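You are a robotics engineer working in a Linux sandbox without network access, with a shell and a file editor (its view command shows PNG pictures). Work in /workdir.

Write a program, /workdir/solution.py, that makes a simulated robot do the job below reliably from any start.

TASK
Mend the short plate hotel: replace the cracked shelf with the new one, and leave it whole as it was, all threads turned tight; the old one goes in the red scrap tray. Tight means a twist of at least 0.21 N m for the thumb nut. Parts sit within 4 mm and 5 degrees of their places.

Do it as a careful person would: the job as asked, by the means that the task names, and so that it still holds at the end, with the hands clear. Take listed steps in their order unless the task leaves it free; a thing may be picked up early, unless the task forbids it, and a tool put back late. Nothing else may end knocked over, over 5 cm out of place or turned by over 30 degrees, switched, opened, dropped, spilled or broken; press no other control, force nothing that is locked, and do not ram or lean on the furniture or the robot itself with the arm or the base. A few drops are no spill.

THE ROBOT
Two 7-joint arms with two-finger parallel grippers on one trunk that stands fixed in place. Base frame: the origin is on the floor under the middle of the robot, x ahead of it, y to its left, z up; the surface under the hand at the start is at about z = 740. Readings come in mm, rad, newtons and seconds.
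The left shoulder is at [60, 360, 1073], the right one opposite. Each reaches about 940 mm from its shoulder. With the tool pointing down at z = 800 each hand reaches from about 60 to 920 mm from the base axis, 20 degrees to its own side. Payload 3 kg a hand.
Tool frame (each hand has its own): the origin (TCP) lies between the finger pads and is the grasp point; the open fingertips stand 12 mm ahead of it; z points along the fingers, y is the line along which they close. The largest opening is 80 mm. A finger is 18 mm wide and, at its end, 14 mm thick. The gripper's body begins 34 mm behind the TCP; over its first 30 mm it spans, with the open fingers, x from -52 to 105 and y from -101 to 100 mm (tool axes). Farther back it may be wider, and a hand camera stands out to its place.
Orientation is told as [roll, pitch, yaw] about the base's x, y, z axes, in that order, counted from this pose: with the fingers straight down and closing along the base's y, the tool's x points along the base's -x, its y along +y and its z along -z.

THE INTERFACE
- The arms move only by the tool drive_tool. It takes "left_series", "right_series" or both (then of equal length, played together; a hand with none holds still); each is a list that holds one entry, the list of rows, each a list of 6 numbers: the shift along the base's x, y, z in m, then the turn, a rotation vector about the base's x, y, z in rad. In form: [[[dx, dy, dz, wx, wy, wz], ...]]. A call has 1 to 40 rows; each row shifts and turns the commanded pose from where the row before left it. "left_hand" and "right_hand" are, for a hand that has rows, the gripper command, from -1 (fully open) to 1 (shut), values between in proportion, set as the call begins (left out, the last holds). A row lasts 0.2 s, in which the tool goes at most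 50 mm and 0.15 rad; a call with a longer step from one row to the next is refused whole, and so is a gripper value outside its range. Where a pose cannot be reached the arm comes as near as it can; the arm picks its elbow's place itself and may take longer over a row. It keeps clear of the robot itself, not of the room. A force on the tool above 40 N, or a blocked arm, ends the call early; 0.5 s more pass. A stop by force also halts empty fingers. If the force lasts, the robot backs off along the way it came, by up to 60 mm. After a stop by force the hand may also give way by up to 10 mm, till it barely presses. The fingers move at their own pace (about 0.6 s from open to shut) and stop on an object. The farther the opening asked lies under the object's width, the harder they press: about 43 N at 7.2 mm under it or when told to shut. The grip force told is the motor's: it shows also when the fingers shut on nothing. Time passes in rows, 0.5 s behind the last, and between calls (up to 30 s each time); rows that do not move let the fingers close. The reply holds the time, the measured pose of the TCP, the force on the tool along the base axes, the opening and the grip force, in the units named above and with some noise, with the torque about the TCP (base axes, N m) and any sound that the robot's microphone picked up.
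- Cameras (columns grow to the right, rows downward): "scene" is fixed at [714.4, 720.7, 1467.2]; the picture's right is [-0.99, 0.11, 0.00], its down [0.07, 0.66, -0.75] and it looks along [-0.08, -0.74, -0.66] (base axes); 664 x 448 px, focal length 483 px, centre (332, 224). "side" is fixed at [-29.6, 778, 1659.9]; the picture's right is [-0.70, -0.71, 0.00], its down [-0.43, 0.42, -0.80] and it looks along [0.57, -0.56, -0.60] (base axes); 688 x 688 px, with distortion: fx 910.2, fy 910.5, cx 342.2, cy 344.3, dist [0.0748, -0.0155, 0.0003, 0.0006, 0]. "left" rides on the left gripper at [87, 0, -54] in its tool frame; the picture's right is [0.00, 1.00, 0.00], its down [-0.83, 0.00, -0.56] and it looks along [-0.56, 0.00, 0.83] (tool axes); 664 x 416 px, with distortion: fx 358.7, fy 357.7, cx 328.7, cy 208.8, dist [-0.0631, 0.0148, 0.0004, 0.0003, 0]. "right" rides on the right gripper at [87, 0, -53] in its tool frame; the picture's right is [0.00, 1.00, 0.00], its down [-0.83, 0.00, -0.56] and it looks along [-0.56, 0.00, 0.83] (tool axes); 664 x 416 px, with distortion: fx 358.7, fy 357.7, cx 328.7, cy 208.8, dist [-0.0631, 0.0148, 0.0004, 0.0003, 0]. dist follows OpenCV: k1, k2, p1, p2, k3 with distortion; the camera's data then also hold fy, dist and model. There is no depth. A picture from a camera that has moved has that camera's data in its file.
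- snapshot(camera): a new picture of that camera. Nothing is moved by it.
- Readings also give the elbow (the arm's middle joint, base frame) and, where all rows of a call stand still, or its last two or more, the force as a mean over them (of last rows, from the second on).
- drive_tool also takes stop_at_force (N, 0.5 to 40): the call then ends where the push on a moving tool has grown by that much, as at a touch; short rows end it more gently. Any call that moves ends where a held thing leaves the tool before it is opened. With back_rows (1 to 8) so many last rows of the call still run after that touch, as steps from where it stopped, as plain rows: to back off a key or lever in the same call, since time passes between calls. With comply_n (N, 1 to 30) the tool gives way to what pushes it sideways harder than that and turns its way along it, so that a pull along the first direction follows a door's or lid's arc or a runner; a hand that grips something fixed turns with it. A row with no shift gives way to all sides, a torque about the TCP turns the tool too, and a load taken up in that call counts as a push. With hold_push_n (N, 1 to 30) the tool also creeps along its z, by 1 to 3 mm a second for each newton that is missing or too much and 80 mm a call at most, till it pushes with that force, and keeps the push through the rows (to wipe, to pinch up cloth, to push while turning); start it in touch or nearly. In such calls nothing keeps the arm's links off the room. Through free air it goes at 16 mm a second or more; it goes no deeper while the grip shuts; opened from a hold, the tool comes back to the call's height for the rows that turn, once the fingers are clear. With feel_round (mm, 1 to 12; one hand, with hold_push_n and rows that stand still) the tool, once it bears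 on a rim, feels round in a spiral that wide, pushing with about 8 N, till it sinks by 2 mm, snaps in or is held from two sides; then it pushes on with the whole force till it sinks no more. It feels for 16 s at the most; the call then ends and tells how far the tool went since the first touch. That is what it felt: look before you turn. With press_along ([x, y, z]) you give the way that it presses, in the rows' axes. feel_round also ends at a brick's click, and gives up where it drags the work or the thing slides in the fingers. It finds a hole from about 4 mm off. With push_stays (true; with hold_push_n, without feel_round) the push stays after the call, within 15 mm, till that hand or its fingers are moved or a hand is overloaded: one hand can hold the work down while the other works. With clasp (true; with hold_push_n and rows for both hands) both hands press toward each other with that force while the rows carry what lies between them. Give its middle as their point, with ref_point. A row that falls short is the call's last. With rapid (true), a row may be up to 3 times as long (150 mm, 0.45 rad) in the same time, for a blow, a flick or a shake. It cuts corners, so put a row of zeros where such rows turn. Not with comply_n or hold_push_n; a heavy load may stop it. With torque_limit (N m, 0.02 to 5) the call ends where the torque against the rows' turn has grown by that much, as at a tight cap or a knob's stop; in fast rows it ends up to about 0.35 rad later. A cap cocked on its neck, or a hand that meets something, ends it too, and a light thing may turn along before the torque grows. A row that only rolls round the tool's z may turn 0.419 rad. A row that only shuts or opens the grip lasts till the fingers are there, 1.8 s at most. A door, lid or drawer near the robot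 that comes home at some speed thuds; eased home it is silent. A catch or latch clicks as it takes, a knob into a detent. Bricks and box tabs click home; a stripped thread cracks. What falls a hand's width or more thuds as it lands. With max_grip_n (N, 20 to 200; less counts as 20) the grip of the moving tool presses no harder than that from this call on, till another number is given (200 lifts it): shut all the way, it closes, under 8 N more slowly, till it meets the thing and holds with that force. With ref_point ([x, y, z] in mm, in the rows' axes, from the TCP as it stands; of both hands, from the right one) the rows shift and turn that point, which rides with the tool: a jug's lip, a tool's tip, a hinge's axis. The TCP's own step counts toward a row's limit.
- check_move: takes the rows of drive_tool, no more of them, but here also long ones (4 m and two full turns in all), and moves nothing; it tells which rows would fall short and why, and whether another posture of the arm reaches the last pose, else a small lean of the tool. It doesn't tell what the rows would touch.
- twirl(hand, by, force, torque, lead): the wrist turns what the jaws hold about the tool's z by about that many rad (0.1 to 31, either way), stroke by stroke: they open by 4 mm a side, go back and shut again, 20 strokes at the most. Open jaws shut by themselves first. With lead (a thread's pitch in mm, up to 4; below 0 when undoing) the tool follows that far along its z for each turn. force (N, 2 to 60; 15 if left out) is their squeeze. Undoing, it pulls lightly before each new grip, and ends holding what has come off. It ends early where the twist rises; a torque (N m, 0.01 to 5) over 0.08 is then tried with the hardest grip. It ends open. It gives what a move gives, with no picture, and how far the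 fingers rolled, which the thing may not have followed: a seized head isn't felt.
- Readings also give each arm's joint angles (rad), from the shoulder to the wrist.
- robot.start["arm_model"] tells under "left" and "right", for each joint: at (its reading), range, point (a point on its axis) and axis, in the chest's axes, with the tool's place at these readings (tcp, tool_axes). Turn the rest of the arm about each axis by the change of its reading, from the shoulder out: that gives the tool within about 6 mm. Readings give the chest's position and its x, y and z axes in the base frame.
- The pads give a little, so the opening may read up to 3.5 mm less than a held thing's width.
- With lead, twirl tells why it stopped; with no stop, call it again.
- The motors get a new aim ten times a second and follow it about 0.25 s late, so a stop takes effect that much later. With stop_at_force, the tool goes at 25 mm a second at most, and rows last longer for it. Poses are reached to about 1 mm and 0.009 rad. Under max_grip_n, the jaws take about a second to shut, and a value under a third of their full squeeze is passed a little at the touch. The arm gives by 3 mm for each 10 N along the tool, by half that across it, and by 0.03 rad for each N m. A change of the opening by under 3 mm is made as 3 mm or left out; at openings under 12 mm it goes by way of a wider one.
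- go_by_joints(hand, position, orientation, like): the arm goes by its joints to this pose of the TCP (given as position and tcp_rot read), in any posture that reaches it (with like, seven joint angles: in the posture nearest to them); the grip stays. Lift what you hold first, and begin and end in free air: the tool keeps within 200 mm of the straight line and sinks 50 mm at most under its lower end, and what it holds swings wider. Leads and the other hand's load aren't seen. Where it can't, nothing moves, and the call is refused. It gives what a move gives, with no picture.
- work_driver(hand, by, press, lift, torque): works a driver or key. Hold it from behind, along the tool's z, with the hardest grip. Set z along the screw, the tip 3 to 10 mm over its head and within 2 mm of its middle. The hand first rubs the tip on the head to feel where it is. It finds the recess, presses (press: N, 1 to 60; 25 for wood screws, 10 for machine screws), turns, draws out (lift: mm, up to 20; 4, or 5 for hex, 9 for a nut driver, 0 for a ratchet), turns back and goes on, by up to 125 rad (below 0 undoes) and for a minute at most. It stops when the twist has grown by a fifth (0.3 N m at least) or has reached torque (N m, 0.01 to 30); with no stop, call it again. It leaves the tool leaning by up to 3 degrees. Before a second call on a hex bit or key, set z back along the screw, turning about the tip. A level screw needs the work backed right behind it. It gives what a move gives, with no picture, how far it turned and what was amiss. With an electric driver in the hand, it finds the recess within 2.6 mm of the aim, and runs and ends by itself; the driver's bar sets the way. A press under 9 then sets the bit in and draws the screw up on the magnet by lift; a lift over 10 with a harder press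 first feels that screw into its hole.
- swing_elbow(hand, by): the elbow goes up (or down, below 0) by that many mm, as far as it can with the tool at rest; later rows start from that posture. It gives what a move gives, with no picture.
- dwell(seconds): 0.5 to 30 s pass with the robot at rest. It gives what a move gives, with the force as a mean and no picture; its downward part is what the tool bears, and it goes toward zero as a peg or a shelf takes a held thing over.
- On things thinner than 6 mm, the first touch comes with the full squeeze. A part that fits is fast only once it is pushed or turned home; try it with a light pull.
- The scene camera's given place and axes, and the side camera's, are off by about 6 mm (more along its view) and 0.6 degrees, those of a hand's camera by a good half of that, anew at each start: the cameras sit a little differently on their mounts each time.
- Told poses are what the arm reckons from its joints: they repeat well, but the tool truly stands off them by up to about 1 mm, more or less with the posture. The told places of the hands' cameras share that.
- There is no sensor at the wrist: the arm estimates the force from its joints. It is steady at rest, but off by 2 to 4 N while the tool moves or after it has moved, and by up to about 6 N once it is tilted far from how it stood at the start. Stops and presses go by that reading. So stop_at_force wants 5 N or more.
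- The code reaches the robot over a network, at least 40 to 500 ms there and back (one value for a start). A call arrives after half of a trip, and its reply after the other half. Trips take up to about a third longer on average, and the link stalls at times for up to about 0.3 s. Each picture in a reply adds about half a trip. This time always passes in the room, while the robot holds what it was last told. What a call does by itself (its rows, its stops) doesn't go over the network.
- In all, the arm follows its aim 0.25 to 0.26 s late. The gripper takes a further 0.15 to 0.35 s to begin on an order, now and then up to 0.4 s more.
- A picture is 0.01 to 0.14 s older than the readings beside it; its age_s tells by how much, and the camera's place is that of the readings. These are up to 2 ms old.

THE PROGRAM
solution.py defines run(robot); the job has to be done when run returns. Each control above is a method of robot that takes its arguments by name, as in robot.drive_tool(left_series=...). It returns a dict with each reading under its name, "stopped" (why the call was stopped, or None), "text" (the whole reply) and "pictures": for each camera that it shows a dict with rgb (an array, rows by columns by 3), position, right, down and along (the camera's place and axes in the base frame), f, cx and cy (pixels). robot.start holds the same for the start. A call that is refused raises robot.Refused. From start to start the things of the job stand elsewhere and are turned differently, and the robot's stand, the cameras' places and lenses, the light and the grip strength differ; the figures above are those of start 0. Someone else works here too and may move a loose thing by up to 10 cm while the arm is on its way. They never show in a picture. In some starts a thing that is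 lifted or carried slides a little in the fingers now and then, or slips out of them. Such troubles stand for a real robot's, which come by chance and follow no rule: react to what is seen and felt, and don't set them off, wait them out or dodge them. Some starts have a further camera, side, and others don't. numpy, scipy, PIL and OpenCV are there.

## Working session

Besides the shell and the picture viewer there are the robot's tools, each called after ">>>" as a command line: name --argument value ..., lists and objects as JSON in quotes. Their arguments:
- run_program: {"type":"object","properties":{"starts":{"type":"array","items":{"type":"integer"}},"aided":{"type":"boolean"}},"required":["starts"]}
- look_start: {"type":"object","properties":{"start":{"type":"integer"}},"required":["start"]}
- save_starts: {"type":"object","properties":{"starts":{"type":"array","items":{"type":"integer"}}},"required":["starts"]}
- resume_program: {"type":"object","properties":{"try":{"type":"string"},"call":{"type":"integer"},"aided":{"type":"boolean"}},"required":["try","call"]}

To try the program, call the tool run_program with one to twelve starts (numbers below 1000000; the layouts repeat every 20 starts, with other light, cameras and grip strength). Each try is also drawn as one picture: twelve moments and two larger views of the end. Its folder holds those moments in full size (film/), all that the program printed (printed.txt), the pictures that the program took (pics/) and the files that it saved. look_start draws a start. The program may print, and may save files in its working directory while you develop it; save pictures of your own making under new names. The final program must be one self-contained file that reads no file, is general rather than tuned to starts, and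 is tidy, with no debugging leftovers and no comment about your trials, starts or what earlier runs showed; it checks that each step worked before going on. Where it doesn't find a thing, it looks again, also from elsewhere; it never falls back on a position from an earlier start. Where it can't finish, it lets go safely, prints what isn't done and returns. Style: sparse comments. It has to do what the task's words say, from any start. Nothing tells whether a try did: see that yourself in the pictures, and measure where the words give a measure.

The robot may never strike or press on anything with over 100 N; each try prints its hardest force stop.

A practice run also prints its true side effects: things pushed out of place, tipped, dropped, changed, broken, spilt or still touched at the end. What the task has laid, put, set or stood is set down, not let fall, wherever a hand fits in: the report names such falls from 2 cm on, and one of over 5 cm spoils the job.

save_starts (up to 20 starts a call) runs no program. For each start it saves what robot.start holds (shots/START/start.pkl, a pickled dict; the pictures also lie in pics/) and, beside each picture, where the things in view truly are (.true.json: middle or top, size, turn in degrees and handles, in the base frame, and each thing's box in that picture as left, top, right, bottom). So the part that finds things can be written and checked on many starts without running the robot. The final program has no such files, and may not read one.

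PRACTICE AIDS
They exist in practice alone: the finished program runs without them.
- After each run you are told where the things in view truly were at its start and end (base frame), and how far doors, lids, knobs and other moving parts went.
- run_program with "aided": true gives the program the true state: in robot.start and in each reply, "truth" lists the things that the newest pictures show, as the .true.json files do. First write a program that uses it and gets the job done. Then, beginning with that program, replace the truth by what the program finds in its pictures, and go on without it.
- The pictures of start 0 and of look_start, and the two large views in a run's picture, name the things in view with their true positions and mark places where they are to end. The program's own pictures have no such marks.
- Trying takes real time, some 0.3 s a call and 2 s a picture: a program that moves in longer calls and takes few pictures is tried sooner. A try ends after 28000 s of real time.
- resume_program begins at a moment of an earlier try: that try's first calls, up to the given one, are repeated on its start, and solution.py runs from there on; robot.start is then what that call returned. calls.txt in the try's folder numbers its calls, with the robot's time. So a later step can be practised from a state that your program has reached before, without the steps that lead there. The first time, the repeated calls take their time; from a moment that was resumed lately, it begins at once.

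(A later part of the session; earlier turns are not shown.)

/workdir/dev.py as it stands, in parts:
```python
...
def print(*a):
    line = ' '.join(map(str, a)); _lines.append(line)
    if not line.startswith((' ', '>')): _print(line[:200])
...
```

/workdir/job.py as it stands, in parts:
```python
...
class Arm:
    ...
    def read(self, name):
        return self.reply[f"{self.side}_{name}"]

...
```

>>> run_program --starts '[22,23,24,25,27,29,31,32,33,34,36,39]' --aided true

```text
start 22: the program ran to its end; ended at 718 s after 262 calls; force stops 0; side effects: none; picture: runs/017_start22/film.png
truly, at the start (base frame, mm): shelf middle [625.0, -21.0, 777.0], turned -90.0 degrees; shelf middle [625.0, -21.0, 812.0], turned -90.0 degrees; new shelf middle [613.0, 221.0, 757.0], turned 82.0 degrees; shelf middle [625.0, -20.0, 882.0], turned -90.0 degrees; thumb nut middle [625.0, -105.0, 910.0], turned -90.0 degrees; cracked shelf middle [625.0, -21.0, 847.0], turned -90.0 degrees; scrap top [645.0, -310.0, 744.0], turned -90.0 degrees; blue well insert middle [590.0, 420.0, 753.0], turned -90.0 degrees; green well insert middle [665.0, 420.0, 753.0], turned -90.0 degrees; red scrap tray middle [645.0, -310.0, 755.0], turned -90.0 degrees
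truly, at the end (base frame, mm): shelf middle [625.0, -21.0, 777.0], turned -90.0 degrees; shelf middle [625.0, -21.0, 812.0], turned -90.0 degrees; new shelf middle [625.0, -21.0, 847.0], turned -90.0 degrees; shelf middle [625.0, -21.0, 882.0], turned -90.0 degrees; thumb nut middle [625.0, -105.0, 910.0], turned 102.0 degrees; cracked shelf middle [649.0, -303.0, 761.0], turned -90.0 degrees; scrap top [645.0, -310.0, 744.0], turned -90.0 degrees; red scrap tray middle [645.0, -310.0, 755.0], turned -90.0 degrees; leaflet middle [885.0, 5.0, 873.0], turned -82.0 degrees; blue well insert middle [590.0, 420.0, 753.0], turned -90.0 degrees; green well insert middle [590.0, 492.0, 753.0], turned -90.0 degrees; yellow well insert middle [590.0, 565.0, 753.0], turned -90.0 degrees; green well insert middle [665.0, 420.0, 753.0], turned -90.0 degrees; blue well insert middle [665.0, 492.0, 753.0], turned -90.0 degrees; yellow well insert middle [665.0, 565.0, 753.0], turned -90.0 degrees; deep lid middle [775.0, 495.0, 764.0], turned -88.0 degrees
Trying to put the cracked shelf in the scrap tray: the cracked shelf is not where it was.
The hotel is mended and the cracked shelf is in the scrap tray.

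start 23: the program ran to its end; ended at 746 s after 254 calls; force stops 0; side effects: none; picture: runs/017_start23/film.png
truly, at the start (base frame, mm): shelf middle [575.0, -121.0, 777.0], turned -90.0 degrees; shelf middle [575.0, -121.0, 812.0], turned -90.0 degrees; new shelf middle [530.0, 154.0, 757.0], turned 100.0 degrees; shelf middle [575.0, -121.0, 882.0], turned -90.0 degrees; thumb nut middle [575.0, -205.0, 910.0], turned -90.0 degrees; cracked shelf middle [575.0, -121.0, 847.0], turned -90.0 degrees; scrap top [595.0, -410.0, 744.0], turned -90.0 degrees; red scrap tray middle [595.0, -410.0, 755.0], turned -90.0 degrees
truly, at the end (base frame, mm): shelf middle [575.0, -121.0, 777.0], turned -90.0 degrees; shelf middle [575.0, -121.0, 812.0], turned -90.0 degrees; new shelf middle [575.0, -121.0, 847.0], turned -90.0 degrees; shelf middle [575.0, -121.0, 882.0], turned -90.0 degrees; thumb nut middle [575.0, -205.0, 910.0], turned 102.0 degrees; cracked shelf middle [599.0, -403.0, 761.0], turned -90.0 degrees; scrap top [595.0, -410.0, 744.0], turned -90.0 degrees; red scrap tray middle [595.0, -410.0, 755.0], turned -90.0 degrees; blue well insert middle [540.0, 320.0, 753.0], turned -90.0 degrees; green well insert middle [540.0, 392.0, 753.0], turned -90.0 degrees; yellow well insert middle [540.0, 465.0, 753.0], turned -90.0 degrees; leaflet middle [897.0, -99.0, 873.0], turned -92.0 degrees; green well insert middle [615.0, 320.0, 753.0], turned -90.0 degrees; blue well insert middle [615.0, 392.0, 753.0], turned -90.0 degrees; yellow well insert middle [615.0, 465.0, 753.0], turned -90.0 degrees; deep lid middle [725.0, 395.0, 764.0], turned -88.0 degrees
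Trying to fit the new shelf: the new shelf is not where it was.
The hotel is mended and the cracked shelf is in the scrap tray.

start 24: the program ran to its end; ended at 378 s after 117 calls; force stops 2, the hardest at 40 N; side effects: none; picture: runs/017_start24/film.png
truly, at the start (base frame, mm): shelf middle [575.0, -21.0, 777.0], turned -90.0 degrees; shelf middle [575.0, -21.0, 812.0], turned -90.0 degrees; new shelf middle [483.0, 268.0, 757.0], turned -144.0 degrees; shelf middle [575.0, -21.0, 882.0], turned -90.0 degrees; thumb nut middle [575.0, -105.0, 910.0], turned -90.0 degrees; cracked shelf middle [575.0, -21.0, 847.0], turned -90.0 degrees; scrap top [595.0, -310.0, 744.0], turned -90.0 degrees; red scrap tray middle [595.0, -310.0, 755.0], turned -90.0 degrees; blue well insert middle [540.0, 420.0, 753.0], turned -90.0 degrees; green well insert middle [615.0, 420.0, 753.0], turned -90.0 degrees
truly, at the end (base frame, mm): shelf middle [575.0, -21.0, 776.0], turned -90.0 degrees; shelf middle [575.0, -21.0, 811.0], turned -90.0 degrees; new shelf middle [483.0, 268.0, 757.0], turned -144.0 degrees; shelf middle [337.0, -305.0, 757.0], turned -91.0 degrees; thumb nut middle [454.0, -365.0, 749.0], turned 89.0 degrees; cracked shelf middle [575.0, -21.0, 846.0], turned -90.0 degrees; scrap top [595.0, -310.0, 744.0], turned -90.0 degrees; blue well insert middle [540.0, 420.0, 753.0], turned -90.0 degrees; green well insert middle [540.0, 492.0, 753.0], turned -90.0 degrees; yellow well insert middle [540.0, 565.0, 753.0], turned -90.0 degrees; green well insert middle [615.0, 420.0, 753.0], turned -90.0 degrees; blue well insert middle [615.0, 492.0, 753.0], turned -90.0 degrees; yellow well insert middle [615.0, 565.0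, 753.0], turned -90.0 degrees; deep lid middle [725.0, 495.0, 764.0], turned -88.0 degrees
Trying to put the top shelf aside: the right arm was stopped: stopped in row 3 (right hand): the force on the tool passed its limit at 40 N (the readings are from after the stop); the commanded pose i
Letting go: the top shelf doesn't show in the fingers.
Trying to put the top shelf aside: no hand can get at the top shelf.
Trying to put the top shelf aside: no hand can get at the top shelf.
Trying to put the top shelf aside: no hand can get at the top shelf.
Trying to put the top shelf aside: no hand can get at the top shelf.
Trying to put the top shelf aside: no hand can get at the top shelf.
Not done: put the top shelf aside; put the cracked shelf in the scrap tray; fit the new shelf; put the top shelf back; put the thumb nut on its stud; tighten the thumb nut

start 25: the program ran to its end; ended at 806 s after 246 calls; force stops 0; side effects: none; picture: runs/017_start25/film.png
truly, at the start (base frame, mm): shelf middle [575.0, -21.0, 777.0], turned -90.0 degrees; shelf middle [575.0, -21.0, 812.0], turned -90.0 degrees; new shelf middle [597.0, 252.0, 757.0], turned 72.0 degrees; shelf middle [575.0, -21.0, 882.0], turned -90.0 degrees; thumb nut middle [575.0, -105.0, 910.0], turned -90.0 degrees; cracked shelf middle [575.0, -21.0, 847.0], turned -90.0 degrees; scrap top [595.0, -310.0, 744.0], turned -90.0 degrees; red scrap tray middle [595.0, -310.0, 755.0], turned -90.0 degrees; leaflet middle [795.0, -163.0, 873.0], turned -93.0 degrees
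truly, at the end (base frame, mm): shelf middle [575.0, -21.0, 777.0], turned -90.0 degrees; shelf middle [575.0, -21.0, 812.0], turned -90.0 degrees; new shelf middle [575.0, -21.0, 847.0], turned -90.0 degrees; shelf middle [575.0, -21.0, 882.0], turned -90.0 degrees; thumb nut middle [575.0, -105.0, 910.0], turned 99.0 degrees; cracked shelf middle [600.0, -302.0, 761.0], turned -90.0 degrees; scrap top [595.0, -310.0, 744.0], turned -90.0 degrees; leaflet middle [795.0, -163.0, 873.0], turned -93.0 degrees; red scrap tray middle [595.0, -310.0, 755.0], turned -90.0 degrees; blue well insert middle [540.0, 420.0, 753.0], turned -90.0 degrees; green well insert middle [540.0, 492.0, 753.0], turned -90.0 degrees; green well insert middle [615.0, 420.0, 753.0], turned -90.0 degrees; blue well insert middle [615.0, 492.0, 753.0], turned -90.0 degrees; deep lid middle [725.0, 495.0, 764.0], turned -88.0 degrees
Trying to put the cracked shelf in the scrap tray: the cracked shelf is not where it was.
The hotel is mended and the cracked shelf is in the scrap tray.

start 27: the program ran to its end; ended at 844 s after 263 calls; force stops 1, the hardest at 40 N; side effects: none; picture: runs/017_start27/film.png
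truly, at the start (base frame, mm): shelf middle [575.0, -71.0, 777.0], turned -90.0 degrees; shelf middle [575.0, -71.0, 812.0], turned -90.0 degrees; new shelf middle [576.0, 156.0, 757.0], turned 180.0 degrees; shelf middle [575.0, -71.0, 882.0], turned -90.0 degrees; thumb nut middle [575.0, -155.0, 910.0], turned -90.0 degrees; cracked shelf middle [575.0, -71.0, 847.0], turned -90.0 degrees; scrap top [595.0, -360.0, 744.0], turned -90.0 degrees; leaflet middle [872.0, 20.0, 873.0], turned -105.0 degrees; blue well insert middle [540.0, 370.0, 753.0], turned -90.0 degrees; green well insert middle [615.0, 370.0, 753.0], turned -90.0 degrees
truly, at the end (base frame, mm): shelf middle [575.0, -71.0, 777.0], turned -90.0 degrees; shelf middle [575.0, -71.0, 812.0], turned -90.0 degrees; new shelf middle [575.0, -71.0, 847.0], turned -90.0 degrees; shelf middle [575.0, -71.0, 882.0], turned -90.0 degrees; thumb nut middle [575.0, -155.0, 910.0], turned 55.0 degrees; cracked shelf middle [596.0, -353.0, 761.0], turned -90.0 degrees; scrap top [595.0, -360.0, 744.0], turned -90.0 degrees; red scrap tray middle [595.0, -360.0, 755.0], turned -90.0 degrees; blue well insert middle [540.0, 370.0, 753.0], turned -90.0 degrees; green well insert middle [540.0, 442.0, 753.0], turned -90.0 degrees; green well insert middle [615.0, 370.0, 753.0], turned -90.0 degrees; blue well insert middle [615.0, 442.0, 753.0], turned -90.0 degrees; leaflet middle [872.0, 20.0, 873.0], turned -105.0 degrees; yellow well insert middle [615.0, 515.0, 753.0], turned -90.0 degrees; deep lid middle [725.0, 445.0, 764.0], turned -88.0 degrees
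Trying to fit the new shelf: the new shelf slipped out of the fingers.
Trying to tighten the thumb nut: the right arm was stopped: stopped in row 9 (right hand): the force on the tool passed its limit at 40 N (the readings are from after the stop); the commanded pose is 
The hotel is mended and the cracked shelf is in the scrap tray.

start 29: the program ran to its end; ended at 757 s after 253 calls; force stops 0; side effects: none; picture: runs/017_start29/film.png
truly, at the start (base frame, mm): shelf middle [575.0, -21.0, 777.0], turned -90.0 degrees; shelf middle [575.0, -21.0, 812.0], turned -90.0 degrees; new shelf middle [588.0, 216.0, 757.0], turned -101.0 degrees; shelf middle [575.0, -21.0, 882.0], turned -90.0 degrees; thumb nut middle [575.0, -105.0, 910.0], turned -90.0 degrees; cracked shelf middle [575.0, -21.0, 847.0], turned -90.0 degrees; scrap top [595.0, -310.0, 744.0], turned -90.0 degrees; red scrap tray middle [595.0, -310.0, 755.0], turned -90.0 degrees; leaflet middle [815.0, -132.0, 873.0], turned -96.0 degrees
truly, at the end (base frame, mm): shelf middle [575.0, -21.0, 777.0], turned -90.0 degrees; shelf middle [575.0, -21.0, 812.0], turned -90.0 degrees; new shelf middle [575.0, -21.0, 847.0], turned -90.0 degrees; shelf middle [575.0, -21.0, 882.0], turned -90.0 degrees; thumb nut middle [575.0, -105.0, 910.0], turned 91.0 degrees; cracked shelf middle [598.0, -303.0, 761.0], turned -90.0 degrees; scrap top [595.0, -310.0, 744.0], turned -90.0 degrees; leaflet middle [815.0, -132.0, 873.0], turned -96.0 degrees; red scrap tray middle [595.0, -310.0, 755.0], turned -90.0 degrees; blue well insert middle [540.0, 420.0, 753.0], turned -90.0 degrees; green well insert middle [615.0, 420.0, 753.0], turned -90.0 degrees; deep lid middle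 [725.0, 495.0, 764.0], turned -88.0 degrees
Trying to put the cracked shelf in the scrap tray: the cracked shelf slipped out of the fingers.
The hotel is mended and the cracked shelf is in the scrap tray.

start 31: the program ran to its end; ended at 786 s after 278 calls; force stops 1, the hardest at 40 N; side effects: none; picture: runs/017_start31/film.png
truly, at the start (base frame, mm): shelf middle [575.0, -21.0, 777.0], turned -90.0 degrees; shelf middle [575.0, -21.0, 812.0], turned -90.0 degrees; new shelf middle [443.0, 220.0, 757.0], turned -155.0 degrees; shelf middle [575.0, -21.0, 882.0], turned -90.0 degrees; thumb nut middle [575.0, -105.0, 910.0], turned -90.0 degrees; cracked shelf middle [575.0, -21.0, 847.0], turned -90.0 degrees; scrap top [595.0, -310.0, 744.0], turned -90.0 degrees; leaflet middle [816.0, -29.0, 873.0], turned -89.0 degrees
truly, at the end (base frame, mm): shelf middle [575.0, -21.0, 777.0], turned -90.0 degrees; shelf middle [575.0, -21.0, 812.0], turned -90.0 degrees; new shelf middle [575.0, -21.0, 847.0], turned -90.0 degrees; shelf middle [575.0, -21.0, 882.0], turned -90.0 degrees; thumb nut middle [575.0, -105.0, 910.0], turned 95.0 degrees; cracked shelf middle [597.0, -303.0, 761.0], turned -90.0 degrees; scrap top [595.0, -310.0, 744.0], turned -90.0 degrees; leaflet middle [816.0, -29.0, 873.0], turned -89.0 degrees; red scrap tray middle [595.0, -310.0, 755.0], turned -90.0 degrees; green well insert middle [615.0, 420.0, 753.0], turned -90.0 degrees; deep lid middle [725.0, 495.0, 764.0], turned -88.0 degrees
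Trying to fit the new shelf: the left arm was stopped: stopped in row 1 (left hand): the force on the tool passed its limit at 40 N (the readings are from after the stop); the commanded pose is now th
Trying to fit the new shelf: the new shelf is not where it was.
The hotel is mended and the cracked shelf is in the scrap tray.

start 32: the program ran to its end; ended at 693 s after 239 calls; force stops 0; side effects: none; picture: runs/017_start32/film.png
truly, at the start (base frame, mm): shelf middle [625.0, -71.0, 777.0], turned -90.0 degrees; shelf middle [625.0, -71.0, 812.0], turned -90.0 degrees; new shelf middle [646.0, 158.0, 757.0], turned -7.0 degrees; shelf middle [625.0, -71.0, 882.0], turned -90.0 degrees; thumb nut middle [625.0, -155.0, 910.0], turned -90.0 degrees; cracked shelf middle [625.0, -71.0, 847.0], turned -90.0 degrees; scrap top [645.0, -360.0, 744.0], turned -90.0 degrees; red scrap tray middle [645.0, -360.0, 755.0], turned -90.0 degrees; green well insert middle [665.0, 370.0, 753.0], turned -90.0 degrees; blue well insert middle [590.0, 370.0, 753.0], turned -90.0 degrees
truly, at the end (base frame, mm): shelf middle [625.0, -71.0, 777.0], turned -90.0 degrees; shelf middle [625.0, -71.0, 812.0], turned -90.0 degrees; new shelf middle [625.0, -71.0, 847.0], turned -90.0 degrees; shelf middle [625.0, -71.0, 882.0], turned -90.0 degrees; thumb nut middle [625.0, -155.0, 910.0], turned 101.0 degrees; cracked shelf middle [646.0, -353.0, 761.0], turned -90.0 degrees; scrap top [645.0, -360.0, 744.0], turned -90.0 degrees; red scrap tray middle [645.0, -360.0, 755.0], turned -90.0 degrees; blue well insert middle [590.0, 370.0, 753.0], turned -90.0 degrees; leaflet middle [956.0, -91.0, 873.0], turned -86.0 degrees; green well insert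 middle [665.0, 370.0, 753.0], turned -90.0 degrees; deep lid middle [775.0, 445.0, 764.0], turned -88.0 degrees
The hotel is mended and the cracked shelf is in the scrap tray.

start 33: the program ran to its end; ended at 584 s after 268 calls; force stops 6, the hardest at 40 N; side effects: none; picture: runs/017_start33/film.png
truly, at the start (base frame, mm): shelf middle [675.0, -21.0, 777.0], turned -90.0 degrees; shelf middle [675.0, -21.0, 812.0], turned -90.0 degrees; new shelf middle [788.0, 258.0, 757.0], turned -156.0 degrees; shelf middle [675.0, -21.0, 882.0], turned -90.0 degrees; thumb nut middle [675.0, -105.0, 910.0], turned -90.0 degrees; cracked shelf middle [675.0, -21.0, 847.0], turned -90.0 degrees; scrap top [695.0, -310.0, 744.0], turned -90.0 degrees
truly, at the end (base frame, mm): shelf middle [675.0, -21.0, 777.0], turned -90.0 degrees; shelf middle [675.0, -21.0, 812.0], turned -90.0 degrees; new shelf middle [675.0, -21.0, 847.0], turned -90.0 degrees; shelf middle [675.0, -21.0, 881.0], turned -90.0 degrees; thumb nut middle [661.0, -167.0, 755.0], turned 56.0 degrees; cracked shelf middle [696.0, -302.0, 761.0], turned -90.0 degrees; scrap top [695.0, -310.0, 744.0], turned -90.0 degrees; red scrap tray middle [695.0, -310.0, 755.0], turned -90.0 degrees; blue well insert middle [640.0, 420.0, 753.0], turned -90.0 degrees; green well insert middle [715.0, 420.0, 753.0], turned -90.0 degrees; leaflet middle [1018.0, -102.0, 873.0], turned -87.0 degrees
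Trying to put the thumb nut aside: the thumb nut slipped out of the fingers.
Trying to fit the new shelf: the new shelf slipped out of the fingers.
Trying to fit the new shelf: the new shelf is not where it was.
Trying to put the thumb nut on its stud: the right arm was stopped: stopped in row 4 (right hand): the force on the tool passed its limit at 40 N (the readings are from after the stop); the commanded 
Trying to put the thumb nut on its stud: the right arm was stopped: stopped in row 4 (right hand): the force on the tool passed its limit at 40 N (the readings are from after the stop); the commanded 
Trying to put the thumb nut on its stud: the right arm was stopped: stopped in row 4 (right hand): the force on the tool passed its limit at 40 N (the readings are from after the stop); the commanded 
Trying to put the thumb nut on its stud: the right arm was stopped: stopped in row 4 (right hand): the force on the tool passed its limit at 40 N (the readings are from after the stop); the commanded 
Trying to put the thumb nut on its stud: the right arm was stopped: stopped in row 4 (right hand): the force on the tool passed its limit at 40 N (the readings are from after the stop); the commanded 
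Trying to put the thumb nut on its stud: the right arm was stopped: stopped in row 4 (right hand): the force on the tool passed its limit at 40 N (the readings are from after the stop); the commanded 
Not done: put the thumb nut on its stud; tighten the thumb nut

start 34: the program ran to its end; ended at 366 s after 124 calls; force stops 0; side effects: none; picture: runs/017_start34/film.png
truly, at the start (base frame, mm): shelf middle [675.0, -21.0, 777.0], turned -90.0 degrees; shelf middle [675.0, -21.0, 812.0], turned -90.0 degrees; new shelf middle [729.0, 226.0, 757.0], turned 148.0 degrees; shelf middle [675.0, -20.0, 882.0], turned -90.0 degrees; thumb nut middle [675.0, -105.0, 910.0], turned -90.0 degrees; cracked shelf middle [675.0, -21.0, 847.0], turned -90.0 degrees; scrap top [695.0, -310.0, 744.0], turned -90.0 degrees; red scrap tray middle [695.0, -310.0, 755.0], turned -90.0 degrees
truly, at the end (base frame, mm): shelf middle [675.0, -21.0, 776.0], turned -90.0 degrees; shelf middle [675.0, -21.0, 811.0], turned -90.0 degrees; new shelf middle [729.0, 226.0, 757.0], turned 148.0 degrees; shelf middle [437.0, -311.0, 757.0], turned -90.0 degrees; thumb nut middle [555.0, -366.0, 749.0], turned 87.0 degrees; cracked shelf middle [564.0, 23.0, 757.0], turned -90.0 degrees; scrap top [695.0, -310.0, 744.0], turned -90.0 degrees; green well insert middle [640.0, 492.0, 753.0], turned -90.0 degrees; blue well insert middle [640.0, 420.0, 753.0], turned -90.0 degrees; red scrap tray middle [695.0, -310.0, 755.0], turned -90.0 degrees; yellow well insert middle [640.0, 565.0, 753.0], turned -90.0 degrees; blue well insert middle [715.0, 492.0, 753.0], turned -90.0 degrees; green well insert middle [715.0, 420.0, 753.0], turned -90.0 degrees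; yellow well insert middle [715.0, 565.0, 753.0], turned -90.0 degrees; deep lid middle [825.0, 495.0, 764.0], turned -88.0 degrees; leaflet middle [924.0, -136.0, 873.0], turned -97.0 degrees
Trying to put the cracked shelf in the scrap tray: the cracked shelf is not where it was.
Trying to put the cracked shelf in the scrap tray: no hand can get at the cracked shelf.
Trying to put the cracked shelf in the scrap tray: no hand can get at the cracked shelf.
Trying to put the cracked shelf in the scrap tray: no hand can get at the cracked shelf.
Trying to put the cracked shelf in the scrap tray: no hand can get at the cracked shelf.
Trying to put the cracked shelf in the scrap tray: no hand can get at the cracked shelf.
Not done: put the cracked shelf in the scrap tray; fit the new shelf; put the top shelf back; put the thumb nut on its stud; tighten the thumb nut

start 36: the program ran to its end; ended at 766 s after 254 calls; force stops 0; side effects: none; picture: runs/017_start36/film.png
truly, at the start (base frame, mm): shelf middle [575.0, -21.0, 777.0], turned -90.0 degrees; shelf middle [575.0, -21.0, 812.0], turned -90.0 degrees; new shelf middle [393.0, 162.0, 757.0], turned -60.0 degrees; shelf middle [575.0, -21.0, 882.0], turned -90.0 degrees; thumb nut middle [575.0, -105.0, 910.0], turned -90.0 degrees; cracked shelf middle [575.0, -21.0, 847.0], turned -90.0 degrees; scrap top [595.0, -310.0, 744.0], turned -90.0 degrees; red scrap tray middle [595.0, -310.0, 755.0], turned -90.0 degrees; green well insert middle [615.0, 420.0, 753.0], turned -90.0 degrees; leaflet middle [872.0, -154.0, 873.0], turned -99.0 degrees; blue well insert middle [540.0, 420.0, 753.0], turned -90.0 degrees
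truly, at the end (base frame, mm): shelf middle [575.0, -21.0, 777.0], turned -90.0 degrees; shelf middle [575.0, -21.0, 812.0], turned -90.0 degrees; new shelf middle [575.0, -21.0, 847.0], turned -90.0 degrees; shelf middle [575.0, -21.0, 882.0], turned -90.0 degrees; thumb nut middle [575.0, -105.0, 910.0], turned 93.0 degrees; cracked shelf middle [596.0, -303.0, 761.0], turned -89.0 degrees; scrap top [595.0, -310.0, 744.0], turned -90.0 degrees; red scrap tray middle [595.0, -310.0, 755.0], turned -90.0 degrees; leaflet middle [872.0, -154.0, 873.0], turned -99.0 degrees; green well insert middle [615.0, 420.0, 753.0], turned -90.0 degrees; deep lid middle [725.0, 495.0, 764.0], turned -88.0 degrees
The hotel is mended and the cracked shelf is in the scrap tray.

start 39: the program ran to its end; ended at 744 s after 271 calls; force stops 0; side effects: none; picture: runs/017_start39/film.png
truly, at the start (base frame, mm): shelf middle [625.0, -71.0, 777.0], turned -90.0 degrees; shelf middle [625.0, -71.0, 812.0], turned -90.0 degrees; new shelf middle [640.0, 168.0, 757.0], turned -177.0 degrees; shelf middle [625.0, -70.0, 882.0], turned -90.0 degrees; thumb nut middle [625.0, -155.0, 910.0], turned -90.0 degrees; cracked shelf middle [625.0, -71.0, 847.0], turned -90.0 degrees; scrap top [645.0, -360.0, 744.0], turned -90.0 degrees; red scrap tray middle [645.0, -360.0, 755.0], turned -90.0 degrees
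truly, at the end (base frame, mm): shelf middle [625.0, -71.0, 777.0], turned -90.0 degrees; shelf middle [625.0, -71.0, 812.0], turned -90.0 degrees; new shelf middle [625.0, -71.0, 847.0], turned -90.0 degrees; shelf middle [625.0, -71.0, 882.0], turned -90.0 degrees; thumb nut middle [625.0, -155.0, 910.0], turned 99.0 degrees; cracked shelf middle [647.0, -352.0, 761.0], turned -90.0 degrees; scrap top [645.0, -360.0, 744.0], turned -90.0 degrees; red scrap tray middle [645.0, -360.0, 755.0], turned -90.0 degrees; leaflet middle [952.0, -152.0, 873.0], turned -93.0 degrees
Trying to fit the new shelf: the new shelf is not where it was.
The hotel is mended and the cracked shelf is in the scrap tray.
```

```bash
cd /workdir; ctx(){ n=$(grep -n "Trying" runs/$1/log.txt | sed -n "$2p" | cut -d: -f1); sed -n "$((n-$3)),$((n+$4))p" runs/$1/log.txt | sed -e "s/'right_hand': //; s/'left_hand': //; s/999999*//g; s/000000*//g" | cut -c1-${5:-170}; }; declare -f ctx > ctx.sh; echo == 24; ctx 017_start24 1 12 22; echo == 31; ctx 017_start31 1 8 4; echo == 27; ctx 017_start27 2 22 22 200
```

```text
== 24
> carry right 
    r 273 drive [ 574.2 -105.   957. ] y0.00 F[1.2, 0.6, -3.0] M-0.29 w35.6 q7 0.57 e-326 {'stop_at_force': 20} 
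    r 277 drive [ 336.6 -395.2  956.6] y0.00 F[0.2, 1.3, -2.3] M-0.20 w35.6 q7 -0.34 e-284  
> set_down right 
      T shelf [337.0, -312.0, 944.0] -90.0 0
  = match top shelf [ 335.8 -395.2  928.1] h90.1 t0.3 share 0.65 moved [-0.1  0.  -0.1]
  = measure_load slid [-0.6  0.7 -0.6 -0.2  0.8 -0. ]
    r 280 drive [ 335.8 -395.1  811.7] y0.00 F[1.1, 1.7, -2.6] M0.08 w35.6 q7 -0.70 e-319  
      T shelf [337.0, -311.0, 800.0] -90.0 0
  = match top shelf [ 335.  -394.6  783.1] h89.9 t0.2 share 0.69 moved [ 0.4  0.2 -0.1]
  = measure_load slid [-0.1  0.9 -0.8  0.   1.  -0.3]
    r 282 drive [ 336.4 -396.1  786.7] y0.00 F[1.3, 0.2, 2.0] M-0.20 w37.5 q7 -1.15 e-222  ['stops so far: 1, the hardest at 40 N', 'stopped in row 3 (right hand): the fo
Trying to put the top shelf aside: the right arm was stopped: stopped in row 3 (right hand): the force on the tool passed its limit at 40 N (the readings are from after t
> let_go
> carry right 
  = route ['[ 335.5 -395.5  802. ] h89.9 t0.0', '[ 335.3 -395.   802. ] h90.2 t0.0']
    r 284 drive [ 336.8 -395.7  802.1] y0.00 F[1.3, 1.8, -1.3] M-0.25 w36.5 q7 -1.04 e-240 {'stop_at_force': 20} ['stops so far: 1, the hardest at 40 N']
    r 285 drive [ 336.1 -395.7  832.2] y0.00 F[1.4, 1.7, -1.5] M-0.11 w36.5 q7 -0.90 e-220  ['stops so far: 1, the hardest at 40 N']
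> set_down right 
      T shelf [337.0, -305.0, 757.0] -91.0 0
  = match top shelf [ 331.9 -395.   804.8] h89.8 t1.3 share 0.23 moved [0.3 3.3 1.2]
Letting go: the top shelf doesn't show in the fingers.
    r 292 drive [ 336.3 -396.1  786.9] y0.00 F[0.6, 1.3, -0.5] M-0.08 w36.5 q7 -1.14 e-240 {'stop_at_force': 6} ['stops so far: 2, the hardest at 40 N', 'stopped in row 2
    r 294 drive [ 336.3 -396.   786.9] y0.00 F[0.6, 1.2, -0.5] M-0.06 w52.4 q7 -1.14 e-239 {-0.34} ['stops so far: 2, the hardest at 40 N']
    r 295 drive [ 336.3 -396.   786.9] y0.00 F[0.7, 1.3, -0.5] M-0.07 w52.4 q7 -1.14 e-239  ['stops so far: 2, the hardest at 40 N']
    r 297 drive [ 336.  -395.5  974.5] y0.00 F[1.8, 1.0, -1.5] M-0.23 w52.4 q7 -0.73 e-139  ['stops so far: 2, the hardest at 40 N']
> find top shelf
    r 300 drive [ 574.3 -104.2  973.9] y0.00 F[0.7, 0.3, -1.7] M-0.25 w79.9 q7 -0.10 e-120 {-1.0} ['stops so far: 2, the hardest at 40 N']
    r 301 drive [ 574.8 -104.7  975.1] y0.01 F[0.9, 0.7, -1.6] M-0.33 w79.9 q7 -0.11 e-121 {-1.0} ['stops so far: 2, the hardest at 40 N']
  = match top shelf [ 575.2 -103.2  860.3] h90.9 t2.4 share 0.25 moved [ 1.1 -0.7 -4.7]
  = match top shelf [ 558.6 -101.9  859.5] h90.6 t2.0 share 0.29 moved [ 2.4 15.9 -5.5]
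    r 304 drive [ 483.6  -20.9 1070.2] y0.00 F[1.0, 1.7, -0.9] M-0.13 w79.9 q7 0.13 e-140 {-1.0} ['stops so far: 2, the hardest at 40 N']
    r 306 drive [ 483.7  -21.  1069.8] y-0.01 F[0.9, 1.6, -1.0] M-0.19 w79.9 q7 0.14 e-139 {-1.0} ['stops so far: 2, the hardest at 40 N']
  = candidates ['[413.7 219.7 740. ] h35.7 t0.0']
> park_top
== 31
  = match new shelf [368.2 185.8 738.4] h24.8 t0.3 share 0.91 moved [ 0.3 -0.6 -1.6]
    l 385 drive [368.6 185.6 815.2] y-1.14 F[1.2, 1.8, 0.1] M0.02 w58.0 q7 -0.59 e308  
    l 388 drive [367.6 186.3 769.5] y-1.14 F[0.2, 1.5, -1.7] M-0.01 w58.0 q7 -0.60 e282 {'stop_at_force': 10} 
    l 389 drive [368.  185.3 769.6] y-1.15 F[0.8, 0.5, 0.2] M-0.06 w58.0 q7 -0.60 e282  
    l 390 drive [368.8 185.9 770.5] y-1.14 F[1.8, -0.2, -1.5] M-0.09 w58.0 q7 -0.60 e282  
    l 391 drive [367.6 185.9 770.4] y-1.14 F[1.6, -0.3, -0.9] M-0.13 w58.0 q7 -0.60 e282  
    l 392 drive [368.8 186.2 769.4] y-1.15 F[0.3, 0.5, -0.7] M-0.12 w58.0 q7 -0.60 e282  
    l 393 drive [368.7 186.2 769.8] y-1.14 F[1.2, 0.2, -0.2] M-0.01 w35.8 q7 -0.60 e281 {1.0} ['stops so far: 1, the hardest at 40 N', 'stopped in row 1 (left hand): the 
Trying to fit the new shelf: the left arm was stopped: stopped in row 1 (left hand): the force on the tool passed its limit at 40 N (the readings are from after the stop)
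> let_go
    l 394 drive [369.4 186.3 769.7] y-1.14 F[0.2, 1.2, -0.5] M-0.04 w51.8 q7 -0.60 e281 {-0.34} ['stops so far: 1, the hardest at 40 N']
    l 395 drive [369.2 186.2 769.7] y-1.14 F[0.2, 1.3, -0.5] M-0.04 w51.8 q7 -0.60 e281  ['stops so far: 1, the hardest at 40 N']
    l 397 drive [369.  186.5 974.9] y-1.14 F[1.0, -1.3, -2.8] M0.01 w51.8 q7 -0.65 e387  ['stops so far: 1, the hardest at 40 N']
== 27
  = measure_load slid [-0.8 -0.5 -0.6  0.5  0.7  0.1]
    r 597 drive [ 574.9 -155.1  937.3] y-0.01 F[0.2, 0.7, -0.6] M-0.11 w30.4 q7 -0.24 e-109  
    r 599 drive [ 574.9 -155.4  929.7] y-0.01 F[-0.1, 0.3, 0.3] M0.07 w30.4 q7 -0.25 e-108 {'stop_at_force': 5} ['stopped in row 7 (right hand): the force on the tool changed by as much as was asked; 
    r 603 drive [ 576.7 -155.2  922.9] y-0.01 F[0.5, -0.9, -0.2] M-0.02 w30.4 q7 -0.25 e-107 {'hold_push_n': 6, 'feel_round': 6} ['the right tool went since the first touch: [1.7, 0.0, -6.7]', 'stoppe
      T thumb nut [575.0, -155.0, 917.0] 75.0 0
  = match thumb nut [ 576.4 -155.5  907.2] h89.7 t1.2 share 0.68 moved [0.4 0.7 0.2]
  = measure_load slid [-0.3  0.2 -0.4  1.   0.6  0.1]
    r 605 drive [ 576.7 -155.2  922.9] y-0.01 F[0.0, -0.8, -0.1] M-0.02 w48.4 q7 -0.25 e-107 {-0.16} 
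    r 606 drive [ 576.7 -155.2  922.9] y-0.01 F[0.1, -0.8, 0.0] M0.00 w48.4 q7 -0.25 e-107  
> tighten
    r 608 drive [ 574.5 -154.8  921.9] y-0.01 F[-0.4, -1.1, -1.1] M0.01 w48.4 q7 -0.25 e-107 {-0.16} 
    r 676 twirl [ 575.1 -155.3  917.7] y-2.11 F[-0.7, 0.5, 0.6] M-0.07 w47.7 q7 1.80 e-87 {'by': 31.0, 'lead': 1.25, 'force': 20, 'torque': 0.3} ['fingers rolled: 17.802']
    r 742 twirl [ 575.  -154.3  915.2] y-2.11 F[-0.2, -0.3, 0.8] M-0.02 w47.7 q7 1.80 e-87 {'by': 21.897111843077518, 'lead': 1.25, 'force': 20, 'torque': 0.3} ['fingers rolled: 15.708']
    r 743 drive [ 575.3 -155.4  915.3] y-2.11 F[-0.5, 0.0, 1.2] M0.01 w47.7 q7 1.80 e-87  
    r 744 drive [ 573.9 -154.6  914.2] y-2.11 F[-0.1, -0.2, 1.6] M-0.05 w47.7 q7 1.80 e-86  
    r 746 drive [ 574.4 -155.7  915.1] y-2.11 F[-0.9, -0.1, 1.1] M0.03 w47.7 q7 1.80 e-87  
    r 747 drive [ 574.8 -154.3  915.1] y-2.11 F[-0.9, -0.6, 0.7] M-0.09 w47.7 q7 1.80 e-87  
    r 774 twirl [ 575.5 -155.3  914.1] y-1.00 F[-0.3, -1.5, 1.1] M0.05 w47.7 q7 0.76 e-115 {'by': 6.189111843077519, 'lead': 1.25, 'force': 20, 'torque': 0.3} ['fingers rolled: 2.356', 'stopped: the t
    r 780 drive [ 576.  -155.7  913.8] y2.00 F[0.6, -0.3, 0.3] M-0.01 w47.7 q7 -1.93 e-219  
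    r 782 drive [ 575.7 -155.7  913.7] y1.99 F[2.9, 0.5, 0.4] M0.00 w31.2 q7 -1.93 e-219 {1.0} 
    r 783 drive [ 575.7 -155.7  913.7] y1.99 F[-0.4, -0.4, 1.6] M0.04 w31.2 q7 -1.93 e-219  
    r 786 drive [ 574.3 -156.7  913.6] y1.10 F[0.7, 0.6, -0.5] M0.27 w31.2 q7 -1.13 e-191  ['stops so far: 1, the hardest at 40 N', 'stopped in row 9 (right hand): the force on the tool passed its lim
Trying to tighten the thumb nut: the right arm was stopped: stopped in row 9 (right hand): the force on the tool passed its limit at 40 N (the readings are from after the stop); the commanded pose is 
> let_go
    r 787 drive [ 574.2 -156.7  913.6] y1.09 F[1.3, 0.9, -0.9] M-0.04 w52.4 q7 -1.12 e-190 {-0.34} ['stops so far: 1, the hardest at 40 N']
    r 788 drive [ 574.2 -156.7  913.6] y1.09 F[1.3, 0.7, -0.8] M-0.04 w52.4 q7 -1.12 e-190  ['stops so far: 1, the hardest at 40 N']
    r 790 drive [ 574.3 -156.8  974.5] y1.09 F[-0.8, 1.4, 0.7] M-0.08 w52.4 q7 -1.04 e-218  ['stops so far: 1, the hardest at 40 N']
> tighten
    r 793 drive [ 574.3 -155.   974.7] y-0.01 F[0.1, -0.7, -0.3] M0.03 w48.4 q7 -0.09 e-163 {-0.16} ['stops so far: 1, the hardest at 40 N']
    r 794 drive [ 575.  -154.8  921.6] y-0.00 F[0.1, -0.2, 1.3] M0.05 w48.4 q7 -0.15 e-150 {-0.16} ['stops so far: 1, the hardest at 40 N']
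    r 809 twirl [ 575.1 -155.1  921.7] y-0.24 F[-0.6, 0.6, 2.1] M-0.11 w48.6 q7 0.06 e-141 {'by': 31.0, 'lead': 1.25, 'force': 20, 'torque': 0.3} ['stops so far: 1, the hardest at 40 N', 'fingers roll
    r 813 drive [ 575.  -155.2  914.8] y2.00 F[0.4, 0.0, 0.7] M-0.05 w48.6 q7 -1.93 e-217  ['stops so far: 1, the hardest at 40 N']
    r 815 drive [ 575.  -155.2  914.8] y2.00 F[1.5, -0.1, 0.8] M-0.07 w30.8 q7 -1.93 e-217 {1.0} ['stops so far: 1, the hardest at 40 N']
    r 817 drive [ 575.  -155.2  914.8] y2.00 F[-1.9, -0.5, 2.6] M-0.05 w30.8 q7 -1.93 e-218  ['stops so far: 1, the hardest at 40 N']
    r 821 drive [ 574.8 -155.4  915.3] y0.00 F[1.3, -0.4, -0.2] M0.37 w31.0 q7 -0.16 e-144  ['stops so far: 1, the hardest at 40 N']
    r 822 drive [ 574.8 -155.4  915.3] y-0.01 F[1.1, -0.1, -0.3] M-0.07 w48.2 q7 -0.15 e-144 {-0.16} ['stops so far: 1, the hardest at 40 N']
    r 824 drive [ 574.8 -155.4  915.3] y-0.01 F[1.0, -0.1, -0.4] M-0.07 w48.2 q7 -0.16 e-144  ['stops so far: 1, the hardest at 40 N']
    r 839 twirl [ 574.6 -155.2  915.3] y-0.37 F[0.7, -0.3, -0.4] M-0.06 w48.6 q7 0.17 e-130 {'by': 2.5, 'lead': 1.25, 'force': 20, 'torque': 0.3} ['stops so far: 1, the hardest at 40 N', 'fingers roll
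    r 840 drive [ 574.7 -155.6  960.5] y-0.37 F[0.2, 0.5, 0.8] M-0.03 w57.6 q7 0.21 e-142 {-0.446} ['stops so far: 1, the hardest at 40 N']
    r 842 drive [ 574.5 -154.1  959.5] y0.00 F[-2.1, -0.6, -0.9] M-0.11 w57.6 q7 -0.11 e-158  ['stops so far: 1, the hardest at 40 N']
      T new shelf [575.0, -71.0, 847.0] -90.0 1
  = match thumb nut [ 577.2 -155.5  898. ] h89.8 t0.0 share 0.71 moved [-0.5 -2.5 -2. ]
The hotel is mended and the cracked shelf is in the scrap tray.
> let_go
    r 844 drive [ 574.8 -154.2  974.7] y-0.00 F[-1.4, -1.1, -0.2] M-0.08 w57.6 q7 -0.10 e-163  ['stops so far: 1, the hardest at 40 N']
```

```bash
cd /workdir; for d in runs/017_start*; do echo -n "$d: "; awk '/> tighten/{f=1} f' $d/log.txt | grep -E "^    r" | python3 -c "
import sys,re
L=sys.stdin.read().split('\n')
for i,l in enumerate(L):
    if \"'right_hand': 1.0\" in l:
        print([re.search(r'M(\S+)',x).group(1) for x in L[i-1:i+5]], re.findall(r'rolled: ([\d.]+)',' '.join(L[i-4:i+6])),end=' ')
print()"; grep -h "T thumb nut" $d/log.txt | tail -4 | awk '{printf "%s/%s ", $6,$7}'; echo; done; . ./ctx.sh; echo == 33; ctx 017_start33 1 8 12
```

```text
runs/017_start22: ['0.11', '0.10', '0.13', '0.11', '0.06', '0.06'] ['3.648', '0.035'] 
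749.0]/91.0 750.0]/91.0 936.0]/91.0 917.0]/92.0 
runs/017_start23: ['0.06', '0.06', '0.01', '0.06', '-0.02', '-0.03'] ['15.708', '2.478', '0.017'] 
749.0]/88.0 750.0]/88.0 936.0]/88.0 917.0]/88.0 
runs/017_start24: 
910.0]/-90.0 939.0]/89.0 789.0]/89.0 749.0]/89.0 
runs/017_start25: ['-0.07', '-0.09', '-0.08', '0.35', '0.11', '0.11'] ['17.628', '15.708', '3.211', '0.035'] 
789.0]/89.0 749.0]/89.0 936.0]/89.0 917.0]/89.0 
runs/017_start27: ['-0.01', '0.00', '0.04', '0.27', '-0.04', '-0.04'] ['2.356'] ['-0.05', '-0.07', '-0.05', '0.37', '-0.07', '-0.07'] ['0.017', '0.384'] 
749.0]/75.0 750.0]/75.0 936.0]/75.0 917.0]/75.0 
runs/017_start29: ['-0.01', '-0.05', '0.00', '0.35', '0.07', '0.07'] ['15.708', '2.478', '0.035'] 
749.0]/73.0 750.0]/74.0 936.0]/74.0 917.0]/74.0 
runs/017_start31: ['-0.08', '-0.09', '-0.05', '0.20', '-0.19', '-0.19'] ['15.708', '3.84', '0.035'] 
749.0]/88.0 750.0]/88.0 936.0]/88.0 917.0]/87.0 
runs/017_start32: ['0.03', '0.02', '0.02', '0.29', '0.13', '0.13'] ['3.648', '0.017'] 
749.0]/89.0 750.0]/89.0 936.0]/89.0 917.0]/89.0 
runs/017_start33: 
910.0]/-90.0 755.0]/56.0 
runs/017_start34: 
910.0]/-90.0 938.0]/87.0 791.0]/87.0 749.0]/87.0 
runs/017_start36: ['-0.08', '-0.08', '-0.01', '0.32', '0.01', '0.03'] ['3.77', '0.035'] 
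749.0]/88.0 750.0]/88.0 936.0]/88.0 917.0]/87.0 
runs/017_start39: ['-0.11', '-0.16', '-0.07', '0.09', '-0.08', '-0.09'] ['16.93', '15.882', '3.648', '0.017'] 
749.0]/88.0 750.0]/88.0 936.0]/88.0 917.0]/88.0 
== 33
    r 221 twirl [ 674.7 -104.1  925.7] y-2.09 F[-2.5, -1.4, -2.5] M-0.08 w31.6 q7 -3.48 e-370 {'by': -31, 'lead': -1.25, 'force': 25} ['fingers rolled: -9.425', 'stopped:
    r 222 drive [ 674.8 -104.2  926.7] y-2.09 F[-2.9, -1.1, -2.2] M-0.13 w31.6 q7 -3.48 e-370 {1.0} 
    r 223 drive [ 674.8 -104.2  926.7] y-2.09 F[-2.8, -1.1, -2.2] M-0.11 w31.6 q7 -3.48 e-370  
> park_nut
    r 225 drive [ 674.4 -103.9  946.2] y-2.09 F[-1.7, -1.5, -1.9] M-0.05 w31.6 q7 -3.49 e-370 {'stop_at_force': 12} 
    r 232 drive [ 674.8 -104.1  946.3] y0.02 F[-0.5, -1.1, -1.3] M-0.02 w31.6 q7 0.42 e-287  
> carry right 
    r 233 drive [ 629.1 -204.   944.5] y0.01 F[0.0, 1.3, -1.3] M-0.06 w0.0 q7 0.28 e-323  ['heard: thud', 'stopped in row 4 (right hand): the held thing left the tool; th
Trying to put the thumb nut aside: the thumb nut slipped out of the fingers.
> let_go
    r 235 drive [ 629.4 -204.3  944.6] y0.01 F[-0.6, 0.7, -1.3] M-0.07 w52.4 q7 0.28 e-323 {-0.34} 
    r 236 drive [ 629.4 -204.3  944.6] y0.01 F[-0.6, 0.8, -1.2] M-0.06 w52.4 q7 0.28 e-323  
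    r 237 drive [ 629.1 -204.1  974.7] y0.01 F[-0.2, -1.7, -1.9] M0.07 w52.4 q7 0.28 e-325  
> find thumb nut
    r 238 drive [ 539.6 -203.7 1070.3] y-0.00 F[-0.2, -1.7, -1.0] M-0.08 w79.9 q7 0.30 e-343 {-1.0} 
    r 240 drive [ 539.6 -204.2 1069.9] y0.01 F[-0.4, -1.6, -0.6] M-0.08 w79.9 q7 0.30 e-343 {-1.0} 
      T shelf [675.0, -21.0, 881.0] -90.0 1
      T thumb nut [661.0, -167.0, 755.0] 56.0 90
      T cracked shelf [675.0, -21.0, 846.0] -90.0 1
  = candidates ['[ 665.2 -167.8  740. ] h90.4 t0.0', '[1046.8  -25.2  740. ] h90.4 t0.0', '[1182.3  -41.4  740. ] h90.4 t0.0']
> park_nut
```

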